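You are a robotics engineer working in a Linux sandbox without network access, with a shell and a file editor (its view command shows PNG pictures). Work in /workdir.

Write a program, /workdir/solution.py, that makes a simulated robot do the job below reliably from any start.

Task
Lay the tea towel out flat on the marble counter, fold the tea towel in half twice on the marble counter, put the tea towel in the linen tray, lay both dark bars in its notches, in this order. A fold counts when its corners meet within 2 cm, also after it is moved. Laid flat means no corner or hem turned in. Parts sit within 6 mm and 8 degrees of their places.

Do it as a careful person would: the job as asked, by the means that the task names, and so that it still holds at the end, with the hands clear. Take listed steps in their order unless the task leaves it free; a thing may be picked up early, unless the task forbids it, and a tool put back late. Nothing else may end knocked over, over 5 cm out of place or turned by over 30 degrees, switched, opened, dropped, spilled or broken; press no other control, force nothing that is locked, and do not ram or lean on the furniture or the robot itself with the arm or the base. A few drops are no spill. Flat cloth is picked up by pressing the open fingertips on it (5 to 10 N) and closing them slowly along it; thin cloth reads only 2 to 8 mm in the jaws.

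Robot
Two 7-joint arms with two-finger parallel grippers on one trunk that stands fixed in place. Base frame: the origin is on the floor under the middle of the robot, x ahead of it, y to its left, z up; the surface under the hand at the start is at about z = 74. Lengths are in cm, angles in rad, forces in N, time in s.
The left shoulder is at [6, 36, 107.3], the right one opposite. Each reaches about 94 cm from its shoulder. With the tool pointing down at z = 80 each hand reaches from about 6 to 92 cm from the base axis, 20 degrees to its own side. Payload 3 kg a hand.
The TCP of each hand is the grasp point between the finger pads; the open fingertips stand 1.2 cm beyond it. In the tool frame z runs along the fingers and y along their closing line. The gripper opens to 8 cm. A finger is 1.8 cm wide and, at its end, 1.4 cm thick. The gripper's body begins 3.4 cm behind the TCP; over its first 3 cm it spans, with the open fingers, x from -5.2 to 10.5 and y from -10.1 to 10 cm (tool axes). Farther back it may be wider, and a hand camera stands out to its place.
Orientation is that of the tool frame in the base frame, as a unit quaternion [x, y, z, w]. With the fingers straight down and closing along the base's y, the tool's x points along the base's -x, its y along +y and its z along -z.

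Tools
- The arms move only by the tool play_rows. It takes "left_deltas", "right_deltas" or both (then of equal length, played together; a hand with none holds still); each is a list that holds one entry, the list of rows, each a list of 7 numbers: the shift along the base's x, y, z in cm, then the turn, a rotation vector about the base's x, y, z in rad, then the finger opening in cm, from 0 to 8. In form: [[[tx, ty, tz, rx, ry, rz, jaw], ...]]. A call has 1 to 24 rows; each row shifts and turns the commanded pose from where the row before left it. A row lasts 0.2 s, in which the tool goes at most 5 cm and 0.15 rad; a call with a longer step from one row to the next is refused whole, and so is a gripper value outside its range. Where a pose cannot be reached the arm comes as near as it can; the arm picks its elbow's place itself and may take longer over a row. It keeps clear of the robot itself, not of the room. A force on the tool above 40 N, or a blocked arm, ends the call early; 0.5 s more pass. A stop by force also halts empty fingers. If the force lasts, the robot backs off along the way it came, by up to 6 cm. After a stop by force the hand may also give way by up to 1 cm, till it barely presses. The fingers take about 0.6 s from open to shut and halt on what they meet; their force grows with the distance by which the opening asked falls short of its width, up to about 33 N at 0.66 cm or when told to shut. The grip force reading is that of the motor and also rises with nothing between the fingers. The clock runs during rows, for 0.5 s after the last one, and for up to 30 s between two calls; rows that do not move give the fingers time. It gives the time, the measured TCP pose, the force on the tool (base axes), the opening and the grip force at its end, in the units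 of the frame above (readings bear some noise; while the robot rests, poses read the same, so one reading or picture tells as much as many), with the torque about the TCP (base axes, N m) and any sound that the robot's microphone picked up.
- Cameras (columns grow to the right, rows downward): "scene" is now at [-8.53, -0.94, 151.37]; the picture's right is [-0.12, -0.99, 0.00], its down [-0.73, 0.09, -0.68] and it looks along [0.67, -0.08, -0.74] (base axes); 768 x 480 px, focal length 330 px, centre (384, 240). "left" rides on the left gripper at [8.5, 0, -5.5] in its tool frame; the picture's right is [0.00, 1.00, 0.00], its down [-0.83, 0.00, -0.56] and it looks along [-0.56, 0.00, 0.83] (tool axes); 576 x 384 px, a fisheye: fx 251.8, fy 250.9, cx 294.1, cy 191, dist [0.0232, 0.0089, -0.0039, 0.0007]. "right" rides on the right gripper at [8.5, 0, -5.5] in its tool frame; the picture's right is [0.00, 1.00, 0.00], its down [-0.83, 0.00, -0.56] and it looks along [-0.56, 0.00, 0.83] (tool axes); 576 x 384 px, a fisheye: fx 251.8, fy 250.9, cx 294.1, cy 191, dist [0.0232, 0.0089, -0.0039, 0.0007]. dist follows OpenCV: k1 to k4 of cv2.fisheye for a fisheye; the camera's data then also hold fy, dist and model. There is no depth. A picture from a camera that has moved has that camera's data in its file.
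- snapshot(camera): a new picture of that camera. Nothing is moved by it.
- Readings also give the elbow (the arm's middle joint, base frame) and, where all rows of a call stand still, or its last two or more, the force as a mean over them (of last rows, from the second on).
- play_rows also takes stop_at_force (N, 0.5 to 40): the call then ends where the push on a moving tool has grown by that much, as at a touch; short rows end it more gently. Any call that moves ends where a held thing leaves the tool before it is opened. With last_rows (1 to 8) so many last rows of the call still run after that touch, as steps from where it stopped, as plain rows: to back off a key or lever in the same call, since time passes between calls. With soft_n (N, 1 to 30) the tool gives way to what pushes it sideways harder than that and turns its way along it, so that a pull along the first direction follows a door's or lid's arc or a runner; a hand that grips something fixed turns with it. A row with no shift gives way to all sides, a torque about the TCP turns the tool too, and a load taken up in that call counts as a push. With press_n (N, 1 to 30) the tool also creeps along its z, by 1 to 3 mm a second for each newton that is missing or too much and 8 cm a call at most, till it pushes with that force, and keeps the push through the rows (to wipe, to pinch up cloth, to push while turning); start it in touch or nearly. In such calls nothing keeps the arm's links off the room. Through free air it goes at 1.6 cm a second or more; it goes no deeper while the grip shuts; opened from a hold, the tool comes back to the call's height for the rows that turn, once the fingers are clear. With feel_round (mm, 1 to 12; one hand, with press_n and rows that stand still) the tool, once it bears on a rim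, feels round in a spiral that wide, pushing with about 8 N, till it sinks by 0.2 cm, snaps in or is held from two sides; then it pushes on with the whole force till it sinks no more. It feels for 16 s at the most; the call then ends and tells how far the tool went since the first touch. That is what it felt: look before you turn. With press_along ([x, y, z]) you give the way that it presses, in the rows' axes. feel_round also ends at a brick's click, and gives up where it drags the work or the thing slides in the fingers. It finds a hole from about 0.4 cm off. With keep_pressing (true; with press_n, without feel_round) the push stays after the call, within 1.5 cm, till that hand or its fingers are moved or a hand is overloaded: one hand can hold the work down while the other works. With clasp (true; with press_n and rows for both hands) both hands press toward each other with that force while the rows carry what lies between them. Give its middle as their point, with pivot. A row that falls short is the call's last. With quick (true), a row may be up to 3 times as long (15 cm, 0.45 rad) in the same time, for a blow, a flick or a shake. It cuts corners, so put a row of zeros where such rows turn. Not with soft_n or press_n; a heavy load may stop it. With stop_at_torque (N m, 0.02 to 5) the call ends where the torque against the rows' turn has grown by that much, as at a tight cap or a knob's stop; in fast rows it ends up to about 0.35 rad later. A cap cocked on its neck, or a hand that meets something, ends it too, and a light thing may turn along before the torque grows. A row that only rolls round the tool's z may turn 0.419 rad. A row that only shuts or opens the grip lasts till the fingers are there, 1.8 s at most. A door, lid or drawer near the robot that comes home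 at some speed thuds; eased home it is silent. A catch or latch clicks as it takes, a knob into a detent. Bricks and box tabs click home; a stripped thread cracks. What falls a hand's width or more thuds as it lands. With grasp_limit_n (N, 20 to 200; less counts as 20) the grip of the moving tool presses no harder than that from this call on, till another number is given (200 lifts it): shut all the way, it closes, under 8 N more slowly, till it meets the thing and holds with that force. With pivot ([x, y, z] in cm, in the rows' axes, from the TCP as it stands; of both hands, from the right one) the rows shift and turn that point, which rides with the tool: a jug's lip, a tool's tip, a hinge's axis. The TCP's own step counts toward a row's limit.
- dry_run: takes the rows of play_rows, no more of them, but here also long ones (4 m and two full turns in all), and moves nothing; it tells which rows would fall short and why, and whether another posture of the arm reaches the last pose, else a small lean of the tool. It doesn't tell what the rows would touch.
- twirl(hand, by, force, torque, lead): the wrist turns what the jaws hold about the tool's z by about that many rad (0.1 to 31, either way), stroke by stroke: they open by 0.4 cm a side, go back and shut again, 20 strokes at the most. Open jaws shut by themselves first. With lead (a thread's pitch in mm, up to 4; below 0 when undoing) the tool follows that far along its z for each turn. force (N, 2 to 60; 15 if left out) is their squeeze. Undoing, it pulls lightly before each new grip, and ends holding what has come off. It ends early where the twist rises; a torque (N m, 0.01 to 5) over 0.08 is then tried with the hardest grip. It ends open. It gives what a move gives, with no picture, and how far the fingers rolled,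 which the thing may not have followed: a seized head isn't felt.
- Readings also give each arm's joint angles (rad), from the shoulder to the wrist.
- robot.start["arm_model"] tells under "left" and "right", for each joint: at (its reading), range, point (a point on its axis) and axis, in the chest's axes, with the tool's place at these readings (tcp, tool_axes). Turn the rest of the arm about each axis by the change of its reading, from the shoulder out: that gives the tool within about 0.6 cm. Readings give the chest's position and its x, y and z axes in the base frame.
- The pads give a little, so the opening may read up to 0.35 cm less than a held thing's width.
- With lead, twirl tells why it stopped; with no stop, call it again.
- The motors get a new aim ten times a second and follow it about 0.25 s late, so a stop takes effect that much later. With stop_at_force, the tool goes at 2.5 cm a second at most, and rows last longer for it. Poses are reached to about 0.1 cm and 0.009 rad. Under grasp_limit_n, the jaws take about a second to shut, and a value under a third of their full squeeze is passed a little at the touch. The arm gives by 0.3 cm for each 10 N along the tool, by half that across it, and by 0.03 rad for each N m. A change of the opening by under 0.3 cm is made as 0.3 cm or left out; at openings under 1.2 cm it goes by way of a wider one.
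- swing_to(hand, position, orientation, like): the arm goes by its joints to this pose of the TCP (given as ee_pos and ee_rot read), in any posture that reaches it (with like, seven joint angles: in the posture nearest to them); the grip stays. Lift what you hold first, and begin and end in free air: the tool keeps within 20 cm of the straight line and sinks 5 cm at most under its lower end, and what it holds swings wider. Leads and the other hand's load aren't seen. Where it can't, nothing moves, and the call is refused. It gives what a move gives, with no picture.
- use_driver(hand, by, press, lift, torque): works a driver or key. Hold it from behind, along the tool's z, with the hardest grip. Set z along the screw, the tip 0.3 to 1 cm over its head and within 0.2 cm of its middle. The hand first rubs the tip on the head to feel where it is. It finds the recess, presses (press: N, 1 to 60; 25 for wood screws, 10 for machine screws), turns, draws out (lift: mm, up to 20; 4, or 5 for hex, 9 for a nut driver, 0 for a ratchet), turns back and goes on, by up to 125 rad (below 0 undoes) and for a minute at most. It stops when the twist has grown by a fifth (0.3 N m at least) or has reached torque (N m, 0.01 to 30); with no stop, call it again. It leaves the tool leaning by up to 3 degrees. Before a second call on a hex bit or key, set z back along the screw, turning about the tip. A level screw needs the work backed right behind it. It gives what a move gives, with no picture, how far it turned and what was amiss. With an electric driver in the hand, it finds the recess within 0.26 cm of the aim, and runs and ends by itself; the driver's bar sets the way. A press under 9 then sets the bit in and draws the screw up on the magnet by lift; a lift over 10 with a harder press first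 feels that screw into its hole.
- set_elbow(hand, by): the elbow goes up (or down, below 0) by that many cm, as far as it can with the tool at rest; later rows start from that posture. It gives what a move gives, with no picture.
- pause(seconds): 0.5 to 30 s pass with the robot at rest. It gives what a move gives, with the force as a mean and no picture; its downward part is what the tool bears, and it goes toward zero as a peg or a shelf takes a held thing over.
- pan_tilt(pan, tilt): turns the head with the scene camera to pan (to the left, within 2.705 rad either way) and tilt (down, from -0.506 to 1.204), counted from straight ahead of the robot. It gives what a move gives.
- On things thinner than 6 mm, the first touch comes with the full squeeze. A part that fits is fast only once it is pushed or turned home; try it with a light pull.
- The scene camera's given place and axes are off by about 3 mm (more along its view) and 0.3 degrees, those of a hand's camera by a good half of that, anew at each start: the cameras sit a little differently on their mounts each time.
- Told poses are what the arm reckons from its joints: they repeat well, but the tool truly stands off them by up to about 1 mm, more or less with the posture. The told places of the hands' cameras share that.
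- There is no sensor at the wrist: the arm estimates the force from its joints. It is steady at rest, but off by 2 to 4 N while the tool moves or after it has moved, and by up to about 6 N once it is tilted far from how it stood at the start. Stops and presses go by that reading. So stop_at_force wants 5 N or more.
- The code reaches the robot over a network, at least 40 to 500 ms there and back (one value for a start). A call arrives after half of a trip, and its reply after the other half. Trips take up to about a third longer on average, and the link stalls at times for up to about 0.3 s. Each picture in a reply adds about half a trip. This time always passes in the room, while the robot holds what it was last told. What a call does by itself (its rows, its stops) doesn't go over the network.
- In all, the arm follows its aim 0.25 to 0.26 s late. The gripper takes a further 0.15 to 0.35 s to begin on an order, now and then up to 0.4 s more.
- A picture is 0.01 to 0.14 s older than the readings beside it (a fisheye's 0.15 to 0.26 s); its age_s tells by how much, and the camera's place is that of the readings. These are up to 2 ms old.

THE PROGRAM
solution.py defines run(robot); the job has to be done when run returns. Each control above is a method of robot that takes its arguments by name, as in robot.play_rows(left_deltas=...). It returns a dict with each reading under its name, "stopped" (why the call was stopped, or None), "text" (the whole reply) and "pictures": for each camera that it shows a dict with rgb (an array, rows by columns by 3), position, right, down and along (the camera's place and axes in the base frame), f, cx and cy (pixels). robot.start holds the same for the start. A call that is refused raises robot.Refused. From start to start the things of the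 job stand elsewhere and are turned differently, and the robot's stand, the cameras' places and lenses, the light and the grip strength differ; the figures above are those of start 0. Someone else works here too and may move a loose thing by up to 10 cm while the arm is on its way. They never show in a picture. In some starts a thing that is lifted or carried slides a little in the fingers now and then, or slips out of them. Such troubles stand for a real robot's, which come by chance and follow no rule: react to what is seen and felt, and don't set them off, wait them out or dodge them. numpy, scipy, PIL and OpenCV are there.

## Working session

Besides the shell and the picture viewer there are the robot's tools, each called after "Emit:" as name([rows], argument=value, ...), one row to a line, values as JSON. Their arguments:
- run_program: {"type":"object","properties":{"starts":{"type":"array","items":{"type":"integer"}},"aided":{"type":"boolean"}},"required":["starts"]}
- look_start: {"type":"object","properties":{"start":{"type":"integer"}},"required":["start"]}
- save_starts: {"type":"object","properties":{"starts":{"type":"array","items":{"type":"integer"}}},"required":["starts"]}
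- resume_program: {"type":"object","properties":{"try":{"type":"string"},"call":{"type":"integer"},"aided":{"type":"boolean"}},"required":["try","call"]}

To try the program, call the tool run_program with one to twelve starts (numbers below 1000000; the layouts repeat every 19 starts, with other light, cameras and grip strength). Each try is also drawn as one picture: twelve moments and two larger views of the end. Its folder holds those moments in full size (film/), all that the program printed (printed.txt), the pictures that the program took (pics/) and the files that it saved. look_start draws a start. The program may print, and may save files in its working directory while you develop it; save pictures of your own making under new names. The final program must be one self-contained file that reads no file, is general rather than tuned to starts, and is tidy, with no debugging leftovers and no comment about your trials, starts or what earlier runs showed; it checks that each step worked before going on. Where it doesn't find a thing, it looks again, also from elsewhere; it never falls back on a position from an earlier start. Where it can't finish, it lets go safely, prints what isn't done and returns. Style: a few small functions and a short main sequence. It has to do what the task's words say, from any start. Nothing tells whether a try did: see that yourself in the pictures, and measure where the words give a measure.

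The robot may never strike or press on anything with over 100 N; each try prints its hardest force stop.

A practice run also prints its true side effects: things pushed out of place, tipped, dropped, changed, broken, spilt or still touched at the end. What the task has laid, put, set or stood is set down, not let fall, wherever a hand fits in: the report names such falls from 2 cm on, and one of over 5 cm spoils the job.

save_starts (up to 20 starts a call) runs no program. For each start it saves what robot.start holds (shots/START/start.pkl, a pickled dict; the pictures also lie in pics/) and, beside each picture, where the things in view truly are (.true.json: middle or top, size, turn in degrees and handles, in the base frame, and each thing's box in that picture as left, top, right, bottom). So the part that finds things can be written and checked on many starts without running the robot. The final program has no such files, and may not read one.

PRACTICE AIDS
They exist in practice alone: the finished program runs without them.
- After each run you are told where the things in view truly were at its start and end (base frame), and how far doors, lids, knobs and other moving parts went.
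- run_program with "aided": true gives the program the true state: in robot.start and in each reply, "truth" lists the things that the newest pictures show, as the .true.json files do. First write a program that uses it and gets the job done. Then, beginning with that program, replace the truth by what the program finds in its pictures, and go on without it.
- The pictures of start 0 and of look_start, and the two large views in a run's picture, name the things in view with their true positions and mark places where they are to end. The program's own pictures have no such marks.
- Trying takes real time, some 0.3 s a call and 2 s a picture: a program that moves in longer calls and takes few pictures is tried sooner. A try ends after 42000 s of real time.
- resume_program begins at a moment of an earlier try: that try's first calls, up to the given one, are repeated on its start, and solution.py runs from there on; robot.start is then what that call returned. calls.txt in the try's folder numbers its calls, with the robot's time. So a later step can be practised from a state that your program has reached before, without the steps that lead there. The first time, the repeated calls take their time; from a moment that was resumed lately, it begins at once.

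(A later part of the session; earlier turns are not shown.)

Emit:
run_program(starts=[216,217,219,220,221,222,223,224,225,226,227,228], aided=true)

```text
start 216: the program ran to its end; ended at 267 s after 122 calls; force stops 0; side effects: none; picture: runs/065_start216/film.png
truly, at the start (base frame, cm): tea towel middle [57.1, 19.9, 76.0], its own corners [[41.4, 24.2, 74.1], [53.5, 14.0, 74.1], [69.8, 21.6, 74.1], [62.9, 31.0, 74.1]], 24% lying open; marble counter top [60.0, -14.0, 74.0], turned 90.0 degrees; linen tray top [58.5, -52.0, 74.8], turned -90.0 degrees; dark bar middle [34.4, -50.7, 74.8], turned -100.0 degrees; dark bar middle [40.2, -51.5, 74.8], turned -90.0 degrees; mailer leaflet middle [78.5, -10.1, 88.7], turned -98.0 degrees; linen tray middle [58.5, -52.0, 76.3], turned -90.0 degrees; copper hopper middle [55.5, -77.8, 76.3], turned -90.0 degrees; hopper lid middle [65.5, -73.3, 74.7], turned -90.0 degrees
truly, at the end (base frame, cm): tea towel middle [58.0, -52.2, 75.5], its own corners [[69.1, -59.4, 75.6], [69.2, -59.3, 75.4], [70.1, -55.1, 75.7], [68.3, -59.7, 75.7]], 24% lying open; marble counter top [60.0, -14.0, 74.0], turned 90.0 degrees; linen tray top [58.5, -52.0, 74.8], turned -90.0 degrees; dark bar middle [34.4, -50.7, 74.8], turned -100.0 degrees; dark bar middle [40.2, -51.5, 74.8], turned -90.0 degrees; linen tray middle [58.5, -52.0, 76.3], turned -90.0 degrees; wing nut middle [40.0, 42.5, 75.2], turned -120.0 degrees; thick washer middle [51.5, 43.5, 74.4], turned -90.0 degrees; wing nut middle [44.5, 49.5, 75.2], turned -70.0 degrees; hopper lid middle [65.5, -73.3, 74.7], turned -90.0 degrees; copper hopper middle [55.5, -77.8, 76.3], turned -90.0 degrees; pusher block middle [59.0, 42.5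, 75.8], turned -90.0 degrees; thick washer middle [52.5, 50.0, 74.4], turned -90.0 degrees; grounds drawer middle [41.4, -77.8, 76.3], turned -90.0 degrees; follower disc middle [63.0, 50.0, 75.8], turned -90.0 degrees; ring burr middle [64.5, -83.3, 75.1], turned -20.0 degrees
truly, parts that move: blue mailer left front ear turns from 90 (shut) to 0 (open) degrees: -0 at the start, -0 to -0 on the way, -0 at the end; blue mailer front wall turns from 90 (shut) to 0 (open) degrees: 0 at the start, 0 to 0 on the way, 0 at the end

start 217: the program ran to its end; ended at 238 s after 109 calls; force stops 0; side effects: none; picture: runs/065_start217/film.png
truly, at the start (base frame, cm): tea towel middle [64.1, 29.7, 76.4], its own corners [[49.0, 34.8, 74.1], [59.4, 24.3, 74.2], [76.2, 32.4, 74.1], [62.6, 24.4, 78.0]], 20% lying open; marble counter top [70.0, -4.0, 74.0], turned 90.0 degrees; linen tray top [68.5, -42.0, 74.8], turned -90.0 degrees; dark bar middle [44.0, -40.4, 74.8], turned -94.0 degrees; dark bar middle [50.0, -38.5, 74.8], turned -91.0 degrees; mailer leaflet middle [83.2, 5.2, 88.7], turned -91.0 degrees; linen tray middle [68.5, -42.0, 76.3], turned -90.0 degrees; pusher block middle [69.0, 52.5, 75.8], turned -90.0 degrees; thick washer middle [61.5, 53.5, 74.4], turned -90.0 degrees
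truly, at the end (base frame, cm): tea towel middle [69.2, -42.4, 75.6], its own corners [[81.0, -50.5, 76.4], [80.0, -50.9, 75.0], [78.9, -48.4, 74.9], [81.6, -41.2, 77.9]], 24% lying open; marble counter top [70.0, -4.0, 74.0], turned 90.0 degrees; linen tray top [68.5, -42.0, 74.8], turned -90.0 degrees; dark bar middle [44.0, -40.4, 74.8], turned -94.0 degrees; dark bar middle [50.0, -38.5, 74.8], turned -91.0 degrees; wing nut middle [50.0, 52.5, 75.2], turned -120.0 degrees; thick washer middle [61.5, 53.5, 74.4], turned -90.0 degrees; linen tray middle [68.5, -42.0, 76.3], turned -90.0 degrees; wing nut middle [54.5, 59.5, 75.2], turned -70.0 degrees; pusher block middle [69.0, 52.5, 75.8], turned -90.0 degrees; thick washer middle [62.5, 60.0, 74.4], turned -90.0 degrees; follower disc middle [73.0, 60.0, 75.8], turned -90.0 degrees
truly, parts that move: blue mailer left inner wall turns from 90 (shut) to 0 (open) degrees: -0 at the start, -0 to -0 on the way, -0 at the end; blue mailer left outer wall turns from 90 (shut) to 0 (open) degrees: -0 at the start, -0 to -0 on the way, -0 at the end; blue mailer left front ear turns from 90 (shut) to 0 (open) degrees: -0 at the start, -0 to -0 on the way, -0 at the end; blue mailer front wall turns from 90 (shut) to 0 (open) degrees: 0 at the start, 0 to 0 on the way, 0 at the end

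start 219: the program ran to its end; ended at 226 s after 110 calls; force stops 0; side effects: none; picture: runs/065_start219/film.png
truly, at the start (base frame, cm): tea towel middle [63.5, 40.9, 75.9], its own corners [[47.8, 39.8, 74.1], [59.5, 34.5, 74.1], [73.6, 47.8, 74.1], [64.0, 48.0, 74.3]], 23% lying open; marble counter top [74.9, 1.0, 74.0], turned 90.0 degrees; linen tray top [73.5, -37.0, 74.8], turned -90.0 degrees; dark bar middle [47.9, -31.1, 74.8], turned -93.0 degrees; dark bar middle [55.3, -25.4, 74.8], turned 82.0 degrees; linen tray middle [73.5, -37.0, 76.3], turned -90.0 degrees; wing nut middle [55.0, 57.5, 75.2], turned -120.0 degrees; mailer leaflet middle [92.6, 14.0, 88.7], turned -85.0 degrees; thick washer middle [66.5, 58.5, 74.4], turned -90.0 degrees
truly, at the end (base frame, cm): tea towel middle [74.1, -37.5, 75.6], its own corners [[86.0, -44.2, 74.9], [83.6, -44.5, 74.9], [82.5, -44.9, 74.9], [85.5, -44.9, 75.0]], 23% lying open; marble counter top [74.9, 1.0, 74.0], turned 90.0 degrees; linen tray top [73.5, -37.0, 74.8], turned -90.0 degrees; dark bar middle [47.9, -31.1, 74.8], turned -93.0 degrees; dark bar middle [55.3, -25.4, 74.8], turned 82.0 degrees; wing nut middle [55.0, 57.5, 75.2], turned -120.0 degrees; thick washer middle [66.5, 58.5, 74.4], turned -90.0 degrees; linen tray middle [73.5, -37.0, 76.3], turned -90.0 degrees; wing nut middle [59.5, 64.5, 75.2], turned -70.0 degrees; pusher block middle [74.0, 57.5, 75.8], turned -90.0 degrees; thick washer middle [67.5, 65.0, 74.4], turned -90.0 degrees; follower disc middle [78.0, 65.0, 75.8], turned -90.0 degrees
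truly, parts that move: blue mailer front wall turns from 90 (shut) to 0 (open) degrees: 0 at the start, 0 to 0 on the way, 0 at the end; blue mailer right front ear turns from 90 (shut) to 0 (open) degrees: -0 at the start, -0 to -0 on the way, -0 at the end; blue mailer right outer wall turns from 90 (shut) to 0 (open) degrees: -0 at the start, -0 to -0 on the way, -0 at the end; blue mailer right inner wall turns from 90 (shut) to 0 (open) degrees: -0 at the start, -0 to -0 on the way, -0 at the end

start 220: the program ran to its end; ended at 229 s after 104 calls; force stops 0; side effects: none; picture: runs/065_start220/film.png
truly, at the start (base frame, cm): tea towel middle [64.5, 23.9, 76.0], its own corners [[48.5, 22.6, 74.1], [63.2, 17.3, 74.1], [74.0, 31.6, 74.1], [65.2, 24.5, 80.3]], 22% lying open; marble counter top [70.0, -14.0, 74.0], turned 90.0 degrees; linen tray top [68.5, -52.0, 74.8], turned -90.0 degrees; dark bar middle [44.5, -38.0, 74.8], turned 82.0 degrees; dark bar middle [49.6, -50.7, 74.8], turned -90.0 degrees; linen tray middle [68.5, -52.0, 76.3], turned -90.0 degrees
truly, at the end (base frame, cm): tea towel middle [68.0, -52.5, 75.4], its own corners [[80.0, -59.6, 75.3], [78.0, -59.8, 74.9], [77.4, -62.3, 75.6], [79.7, -59.3, 76.2]], 27% lying open; marble counter top [70.0, -14.0, 74.0], turned 90.0 degrees; linen tray top [68.5, -52.0, 74.8], turned -90.0 degrees; dark bar middle [44.5, -38.0, 74.8], turned 82.0 degrees; dark bar middle [49.6, -50.7, 74.8], turned -90.0 degrees; linen tray middle [68.5, -52.0, 76.3], turned -90.0 degrees; wing nut middle [50.0, 42.5, 75.2], turned -120.0 degrees; thick washer middle [61.5, 43.5, 74.4], turned -90.0 degrees; wing nut middle [54.5, 49.5, 75.2], turned -70.0 degrees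; hopper lid middle [75.5, -73.3, 74.7], turned -90.0 degrees; copper hopper middle [65.5, -77.8, 76.3], turned -90.0 degrees; pusher block middle [69.0, 42.5, 75.8], turned -90.0 degrees; thick washer middle [62.5, 50.0, 74.4], turned -90.0 degrees; grounds drawer middle [51.4, -77.8, 76.3], turned -90.0 degrees; follower disc middle [73.0, 50.0, 75.8], turned -90.0 degrees; ring burr middle [74.5, -83.3, 75.1], turned -20.0 degrees
truly, parts that move: blue mailer left front ear turns from 90 (shut) to 0 (open) degrees: -0 at the start, -0 to -0 on the way, -0 at the end; blue mailer front wall turns from 90 (shut) to 0 (open) degrees: 0 at the start, 0 to 0 on the way, 0 at the end; blue mailer right front ear turns from 90 (shut) to 0 (open) degrees: -0 at the start, -0 to -0 on the way, -0 at the end; blue mailer right outer wall turns from 90 (shut) to 0 (open) degrees: -0 at the start, -0 to -0 on the way, -0 at the end; blue mailer right inner wall turns from 90 (shut) to 0 (open) degrees: -0 at the start, -0 to -0 on the way, -0 at the end

start 221: the program ran to its end; ended at 273 s after 127 calls; force stops 0; side effects: none; picture: runs/065_start221/film.png
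truly, at the start (base frame, cm): tea towel middle [59.9, 36.0, 76.1], its own corners [[44.1, 34.7, 74.1], [58.9, 29.5, 74.1], [69.5, 43.6, 74.1], [64.8, 41.6, 75.9]], 23% lying open; marble counter top [69.9, 1.0, 74.0], turned 90.0 degrees; linen tray top [68.5, -37.0, 74.8], turned -90.0 degrees; dark bar middle [44.8, -37.4, 74.8], turned -93.0 degrees; dark bar middle [51.1, -37.2, 74.8], turned -95.0 degrees; linen tray middle [68.5, -37.0, 76.3], turned -90.0 degrees; mailer leaflet middle [89.1, 0.5, 88.7], turned -80.0 degrees
truly, at the end (base frame, cm): tea towel middle [69.1, -37.5, 76.2], its own corners [[79.9, -45.2, 75.3], [79.1, -46.4, 74.9], [73.4, -41.1, 74.9], [79.4, -45.3, 75.5]], 22% lying open; marble counter top [69.9, 1.0, 74.0], turned 90.0 degrees; linen tray top [68.5, -37.0, 74.8], turned -90.0 degrees; dark bar middle [44.8, -37.4, 74.8], turned -93.0 degrees; dark bar middle [51.1, -37.2, 74.8], turned -95.0 degrees; wing nut middle [50.0, 57.5, 75.2], turned -120.0 degrees; thick washer middle [61.5, 58.5, 74.4], turned -90.0 degrees; wing nut middle [54.5, 64.5, 75.2], turned -70.0 degrees; linen tray middle [68.5, -37.0, 76.3], turned -90.0 degrees; pusher block middle [69.0, 57.5, 75.8], turned -90.0 degrees; thick washer middle [62.5, 65.0, 74.4], turned -90.0 degrees; follower disc middle [73.0, 65.0, 75.8], turned -90.0 degrees
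truly, parts that move: blue mailer front wall turns from 90 (shut) to 0 (open) degrees: 0 at the start, 0 to 0 on the way, 0 at the end; blue mailer right front ear turns from 90 (shut) to 0 (open) degrees: -0 at the start, -0 to -0 on the way, -0 at the end

start 222: the program ran to its end; ended at 552 s after 210 calls; force stops 0; side effects: none; picture: runs/065_start222/film.png
truly, at the start (base frame, cm): tea towel middle [67.9, 36.0, 76.0], its own corners [[52.7, 33.6, 74.1], [67.1, 29.3, 74.1], [78.0, 43.3, 74.1], [72.1, 41.9, 76.0]], 21% lying open; marble counter top [79.9, 1.0, 74.0], turned 90.0 degrees; linen tray top [78.5, -37.0, 74.8], turned -90.0 degrees; dark bar middle [55.4, -30.2, 74.8], turned -90.0 degrees; dark bar middle [60.0, -37.9, 74.8], turned -91.0 degrees; wing nut middle [60.0, 57.5, 75.2], turned -120.0 degrees; thick washer middle [71.5, 58.5, 74.4], turned -90.0 degrees; pusher block middle [79.0, 57.5, 75.8], turned -90.0 degrees
truly, at the end (base frame, cm): tea towel middle [69.6, 18.1, 74.1], its own corners [[52.9, 40.9, 75.4], [51.5, -4.2, 74.6], [86.7, -5.1, 74.1], [87.7, 40.2, 74.3]], 100% lying open; marble counter top [79.9, 1.0, 74.0], turned 90.0 degrees; linen tray top [78.5, -37.0, 74.8], turned -90.0 degrees; dark bar middle [55.4, -30.2, 74.8], turned -90.0 degrees; dark bar middle [60.0, -37.9, 74.8], turned -91.0 degrees; wing nut middle [60.0, 57.5, 75.2], turned -120.0 degrees; thick washer middle [71.5, 58.5, 74.4], turned -90.0 degrees; wing nut middle [64.5, 64.5, 75.2], turned -70.0 degrees; pusher block middle [79.0, 57.5, 75.8], turned -90.0 degrees; linen tray middle [78.5, -37.0, 76.3], turned -90.0 degrees; thick washer middle [72.5, 65.0, 74.4], turned -90.0 degrees; follower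 disc middle [83.0, 65.0, 75.8], turned -90.0 degrees
truly, parts that move: blue mailer left front ear turns from 90 (shut) to 0 (open) degrees: -0 at the start, -0 to -0 on the way, -0 at the end; blue mailer front wall turns from 90 (shut) to 0 (open) degrees: 0 at the start, 0 to 0 on the way, 0 at the end

start 223: the program ran to its end; ended at 21 s after 20 calls; force stops 0; side effects: none; picture: runs/065_start223/film.png
truly, at the start (base frame, cm): tea towel middle [61.7, 39.9, 75.9], its own corners [[45.5, 37.3, 74.1], [60.0, 33.6, 74.1], [71.1, 49.2, 74.1], [65.2, 47.1, 75.0]], 23% lying open; marble counter top [74.9, 6.0, 74.0], turned 90.0 degrees; linen tray top [73.5, -32.0, 74.8], turned -90.0 degrees; dark bar middle [50.5, -26.5, 74.8], turned -93.0 degrees; dark bar middle [54.5, -30.7, 74.8], turned -90.0 degrees; linen tray middle [73.5, -32.0, 76.3], turned -90.0 degrees
truly, at the end (base frame, cm): tea towel middle [61.7, 39.9, 75.9], its own corners [[45.5, 37.3, 74.1], [60.0, 33.6, 74.1], [71.1, 49.2, 74.1], [65.2, 47.1, 75.0]], 23% lying open; marble counter top [74.9, 6.0, 74.0], turned 90.0 degrees; linen tray top [73.5, -32.0, 74.8], turned -90.0 degrees; dark bar middle [50.5, -26.5, 74.8], turned -93.0 degrees; dark bar middle [54.5, -30.7, 74.8], turned -90.0 degrees; linen tray middle [73.5, -32.0, 76.3], turned -90.0 degrees; grounds drawer middle [56.4, -57.8, 76.3], turned -90.0 degrees; copper hopper middle [70.5, -57.8, 76.3], turned -90.0 degrees; wing nut middle [55.0, 62.5, 75.2], turned -120.0 degrees; mailer leaflet middle [89.5, 16.7, 88.7], turned -84.0 degrees; hopper lid middle [80.5, -53.3, 74.7], turned -90.0 degrees; thick washer middle [66.5, 63.5, 74.4], turned -90.0 degrees; pusher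 block middle [74.0, 62.5, 75.8], turned -90.0 degrees

start 224: the program ran to its end; ended at 244 s after 106 calls; force stops 0; side effects: none; picture: runs/065_start224/film.png
truly, at the start (base frame, cm): tea towel middle [73.4, 42.6, 76.2], its own corners [[57.6, 40.1, 74.1], [70.2, 36.0, 74.1], [83.6, 50.1, 74.1], [77.6, 47.2, 78.1]], 21% lying open; marble counter top [79.9, 6.0, 74.0], turned 90.0 degrees; linen tray top [78.5, -32.0, 74.8], turned -90.0 degrees; dark bar middle [55.4, -19.7, 74.8], turned -96.0 degrees; dark bar middle [61.2, -32.0, 74.8], turned -91.0 degrees; linen tray middle [78.5, -32.0, 76.3], turned -90.0 degrees; grounds drawer middle [61.4, -57.8, 76.3], turned -90.0 degrees
truly, at the end (base frame, cm): tea towel middle [78.6, -32.1, 75.4], its own corners [[89.5, -40.9, 74.9], [89.3, -35.4, 74.9], [88.9, -32.6, 74.9], [89.1, -40.7, 75.3]], 24% lying open; marble counter top [79.9, 6.0, 74.0], turned 90.0 degrees; linen tray top [78.5, -32.0, 74.8], turned -90.0 degrees; dark bar middle [55.4, -19.7, 74.8], turned -96.0 degrees; dark bar middle [61.2, -32.0, 74.8], turned -91.0 degrees; linen tray middle [78.5, -32.0, 76.3], turned -90.0 degrees; wing nut middle [60.0, 62.5, 75.2], turned -120.0 degrees; hopper lid middle [85.5, -53.3, 74.7], turned -90.0 degrees; copper hopper middle [75.5, -57.8, 76.3], turned -90.0 degrees; thick washer middle [71.5, 63.5, 74.4], turned -90.0 degrees; wing nut middle [64.5, 69.5, 75.2], turned -70.0 degrees; pusher block middle [79.0, 62.5, 75.8], turned -90.0 degrees; grounds drawer middle [61.4, -57.8, 76.3], turned -90.0 degrees; thick washer middle [72.5, 70.0, 74.4], turned -90.0 degrees; ring burr middle [84.5, -63.3, 75.1], turned -20.0 degrees; mailer leaflet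 middle [96.9, 2.9, 88.7], turned -102.0 degrees
truly, parts that move: blue mailer left inner wall turns from 90 (shut) to 0 (open) degrees: -0 at the start, -0 to -0 on the way, -0 at the end; blue mailer left outer wall turns from 90 (shut) to 0 (open) degrees: -0 at the start, -0 to -0 on the way, -0 at the end; blue mailer left front ear turns from 90 (shut) to 0 (open) degrees: -0 at the start, -0 to -0 on the way, -0 at the end; blue mailer front wall turns from 90 (shut) to 0 (open) degrees: 0 at the start, 0 to 0 on the way, 0 at the end; blue mailer right front ear turns from 90 (shut) to 0 (open) degrees: -0 at the start, -0 to -0 on the way, -0 at the end; blue mailer right outer wall turns from 90 (shut) to 0 (open) degrees: -0 at the start, -0 to -0 on the way, -0 at the end

start 225: the program ran to its end; ended at 332 s after 144 calls; force stops 0; side effects: none; picture: runs/065_start225/film.png
truly, at the start (base frame, cm): tea towel middle [75.2, 31.8, 76.0], its own corners [[59.0, 34.9, 74.1], [70.8, 25.8, 74.1], [86.5, 35.0, 74.1], [82.3, 37.4, 74.1]], 23% lying open; marble counter top [75.0, -4.0, 74.0], turned 90.0 degrees; linen tray top [73.5, -42.0, 74.8], turned -90.0 degrees; dark bar middle [48.3, -41.6, 74.8], turned -94.0 degrees; dark bar middle [54.2, -33.8, 74.8], turned -98.0 degrees; linen tray middle [73.5, -42.0, 76.3], turned -90.0 degrees; wing nut middle [55.0, 52.5, 75.2], turned -120.0 degrees; thick washer middle [66.5, 53.5, 74.4], turned -90.0 degrees; pusher block middle [74.0, 52.5, 75.8], turned -90.0 degrees
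truly, at the end (base frame, cm): tea towel middle [74.1, -42.9, 76.3], its own corners [[83.8, -52.7, 74.9], [81.4, -44.4, 74.9], [85.1, -48.6, 74.9], [84.3, -50.4, 75.7]], 21% lying open; marble counter top [75.0, -4.0, 74.0], turned 90.0 degrees; linen tray top [73.5, -42.0, 74.8], turned -90.0 degrees; dark bar middle [48.3, -41.6, 74.8], turned -94.0 degrees; dark bar middle [54.2, -33.8, 74.8], turned -98.0 degrees; wing nut middle [55.0, 52.5, 75.2], turned -120.0 degrees; thick washer middle [66.5, 53.5, 74.4], turned -90.0 degrees; linen tray middle [73.5, -42.0, 76.3], turned -90.0 degrees; wing nut middle [59.5, 59.5, 75.2], turned -70.0 degrees; pusher block middle [74.0, 52.5, 75.8], turned -90.0 degrees; thick washer middle [67.5, 60.0, 74.4], turned -90.0 degrees; follower disc middle [78.0, 60.0, 75.8], turned -90.0 degrees
truly, parts that move: blue mailer left inner wall turns from 90 (shut) to 0 (open) degrees: -0 at the start, -0 to -0 on the way, -0 at the end; blue mailer left outer wall turns from 90 (shut) to 0 (open) degrees: -0 at the start, -0 to -0 on the way, -0 at the end; blue mailer left front ear turns from 90 (shut) to 0 (open) degrees: -0 at the start, -0 to -0 on the way, -0 at the end; blue mailer front wall turns from 90 (shut) to 0 (open) degrees: -0 at the start, -0 to -0 on the way, -0 at the end; blue mailer right front ear turns from 90 (shut) to 0 (open) degrees: -0 at the start, -0 to -0 on the way, -0 at the end; blue mailer right outer wall turns from 90 (shut) to 0 (open) degrees: -0 at the start, -0 to -0 on the way, -0 at the end; blue mailer right inner wall turns from 90 (shut) to 0 (open) degrees: -0 at the start, -0 to -0 on the way, -0 at the end

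start 226: the program ran to its end; ended at 389 s after 179 calls; force stops 0; side effects: none; picture: runs/065_start226/film.png
truly, at the start (base frame, cm): tea towel middle [60.0, 28.2, 76.1], its own corners [[44.4, 31.5, 74.1], [56.0, 22.6, 74.1], [70.5, 32.5, 74.1], [65.5, 33.3, 78.6]], 22% lying open; marble counter top [69.9, -4.0, 74.0], turned 90.0 degrees; linen tray top [68.5, -42.0, 74.8], turned -90.0 degrees; dark bar middle [45.0, -40.8, 74.8], turned -95.0 degrees; dark bar middle [50.9, -41.1, 74.8], turned 92.0 degrees; mailer leaflet middle [86.6, 6.6, 88.7], turned -77.0 degrees; linen tray middle [68.5, -42.0, 76.3], turned -90.0 degrees; pusher block middle [69.0, 52.5, 75.8], turned -90.0 degrees; thick washer middle [61.5, 53.5, 74.4], turned -90.0 degrees; wing nut middle [50.0, 52.5, 75.2], turned -120.0 degrees; grounds drawer middle [51.4, -67.8, 76.3], turned -90.0 degrees; thick washer middle [62.5, 60.0, 74.4], turned -90.0 degrees
truly, at the end (base frame, cm): tea towel middle [68.2, -41.7, 75.2], its own corners [[79.4, -49.8, 75.8], [78.8, -49.4, 75.2], [77.5, -49.9, 75.5], [78.8, -49.1, 77.8]], 26% lying open; marble counter top [69.9, -4.0, 74.0], turned 90.0 degrees; linen tray top [68.5, -42.0, 74.8], turned -90.0 degrees; dark bar middle [45.0, -40.8, 74.8], turned -95.0 degrees; dark bar middle [50.9, -41.1, 74.8], turned 92.0 degrees; linen tray middle [68.5, -42.0, 76.3], turned -90.0 degrees; wing nut middle [50.0, 52.5, 75.2], turned -120.0 degrees; hopper lid middle [75.5, -63.3, 74.7], turned -90.0 degrees; copper hopper middle [65.5, -67.8, 76.3], turned -90.0 degrees; thick washer middle [61.5, 53.5, 74.4], turned -90.0 degrees; wing nut middle [54.5, 59.5, 75.2], turned -70.0 degrees; pusher block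 middle [69.0, 52.5, 75.8], turned -90.0 degrees; grounds drawer middle [51.4, -67.8, 76.3], turned -90.0 degrees; thick washer middle [62.5, 60.0, 74.4], turned -90.0 degrees; ring burr middle [74.5, -73.3, 75.1], turned -20.0 degrees; follower disc middle [73.0, 60.0, 75.8], turned -90.0 degrees
truly, parts that move: blue mailer left inner wall turns from 90 (shut) to 0 (open) degrees: -0 at the start, -0 to -0 on the way, -0 at the end; blue mailer left outer wall turns from 90 (shut) to 0 (open) degrees: -0 at the start, -0 to -0 on the way, -0 at the end; blue mailer left front ear turns from 90 (shut) to 0 (open) degrees: -0 at the start, -0 to -0 on the way, -0 at the end; blue mailer front wall turns from 90 (shut) to 0 (open) degrees: 0 at the start, 0 to 0 on the way, 0 at the end

start 227: the program ran to its end; ended at 233 s after 105 calls; force stops 0; side effects: none; picture: runs/065_start227/film.png
truly, at the start (base frame, cm): tea towel middle [65.3, 27.7, 76.3], its own corners [[49.5, 24.3, 74.1], [63.8, 21.2, 74.1], [73.7, 34.7, 74.1], [64.4, 26.8, 80.0]], 20% lying open; marble counter top [75.0, -4.0, 74.0], turned 90.0 degrees; linen tray top [73.5, -42.0, 74.8], turned -90.0 degrees; dark bar middle [49.6, -42.7, 74.8], turned -96.0 degrees; dark bar middle [55.5, -33.5, 74.8], turned -87.0 degrees; linen tray middle [73.5, -42.0, 76.3], turned -90.0 degrees
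truly, at the end (base frame, cm): tea towel middle [74.2, -41.9, 75.5], its own corners [[85.6, -48.1, 75.8], [84.2, -49.1, 75.6], [81.5, -50.6, 74.9], [85.9, -47.7, 75.8]], 26% lying open; marble counter top [75.0, -4.0, 74.0], turned 90.0 degrees; linen tray top [73.5, -42.0, 74.8], turned -90.0 degrees; dark bar middle [49.6, -42.7, 74.8], turned -96.0 degrees; dark bar middle [55.5, -33.5, 74.8], turned -87.0 degrees; linen tray middle [73.5, -42.0, 76.3], turned -90.0 degrees; wing nut middle [55.0, 52.5, 75.2], turned -120.0 degrees; hopper lid middle [80.5, -63.3, 74.7], turned -90.0 degrees; thick washer middle [66.5, 53.5, 74.4], turned -90.0 degrees; copper hopper middle [70.5, -67.8, 76.3], turned -90.0 degrees; wing nut middle [59.5, 59.5, 75.2], turned -70.0 degrees; pusher block middle [74.0, 52.5, 75.8], turned -90.0 degrees; thick washer middle [67.5, 60.0, 74.4], turned -90.0 degrees; grounds drawer middle [56.4, -67.8, 76.3], turned -90.0 degrees; ring burr middle [79.5, -73.3, 75.1], turned -20.0 degrees; follower disc middle [78.0, 60.0, 75.8], turned -90.0 degrees
truly, parts that move: blue mailer front wall turns from 90 (shut) to 0 (open) degrees: 0 at the start, 0 to 0 on the way, 0 at the end; blue mailer right front ear turns from 90 (shut) to 0 (open) degrees: -0 at the start, -0 to -0 on the way, -0 at the end

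start 228: the program ran to its end; ended at 396 s after 174 calls; force stops 0; side effects: none; picture: runs/065_start228/film.png
truly, at the start (base frame, cm): tea towel middle [66.6, 24.0, 76.1], its own corners [[51.0, 19.4, 74.1], [65.8, 16.9, 74.1], [74.7, 32.6, 74.1], [68.4, 25.5, 81.4]], 22% lying open; marble counter top [74.9, -9.0, 74.0], turned 90.0 degrees; linen tray top [73.5, -47.0, 74.8], turned -90.0 degrees; dark bar middle [51.4, -42.7, 74.8], turned -93.0 degrees; dark bar middle [56.5, -46.5, 74.8], turned -92.0 degrees; linen tray middle [73.5, -47.0, 76.3], turned -90.0 degrees
truly, at the end (base frame, cm): tea towel middle [73.8, -47.2, 75.7], its own corners [[84.9, -55.4, 74.9], [84.4, -49.9, 74.9], [84.1, -47.7, 74.9], [83.9, -55.4, 76.3]], 24% lying open; marble counter top [74.9, -9.0, 74.0], turned 90.0 degrees; linen tray top [73.5, -47.0, 74.8], turned -90.0 degrees; dark bar middle [51.4, -42.7, 74.8], turned -93.0 degrees; dark bar middle [56.5, -46.5, 74.8], turned -92.0 degrees; linen tray middle [73.5, -47.0, 76.3], turned -90.0 degrees; wing nut middle [55.0, 47.5, 75.2], turned -120.0 degrees; hopper lid middle [80.5, -68.3, 74.7], turned -90.0 degrees; copper hopper middle [70.5, -72.8, 76.3], turned -90.0 degrees; thick washer middle [66.5, 48.5, 74.4], turned -90.0 degrees; wing nut middle [59.5, 54.5, 75.2], turned -70.0 degrees; pusher block middle [74.0, 47.5, 75.8], turned -90.0 degrees; grounds drawer middle [56.4, -72.8, 76.3], turned -90.0 degrees; thick washer middle [67.5, 55.0, 74.4], turned -90.0 degrees; ring burr middle [79.5, -78.3, 75.1], turned -20.0 degrees; follower disc middle [78.0, 55.0, 75.8], turned -90.0 degrees
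truly, parts that move: blue mailer left inner wall turns from 90 (shut) to 0 (open) degrees: -0 at the start, -0 to -0 on the way, -0 at the end; blue mailer left front ear turns from 90 (shut) to 0 (open) degrees: -0 at the start, -0 to -0 on the way, -0 at the end; blue mailer front wall turns from 90 (shut) to 0 (open) degrees: 0 at the start, 0 to 0 on the way, 0 at the end
```

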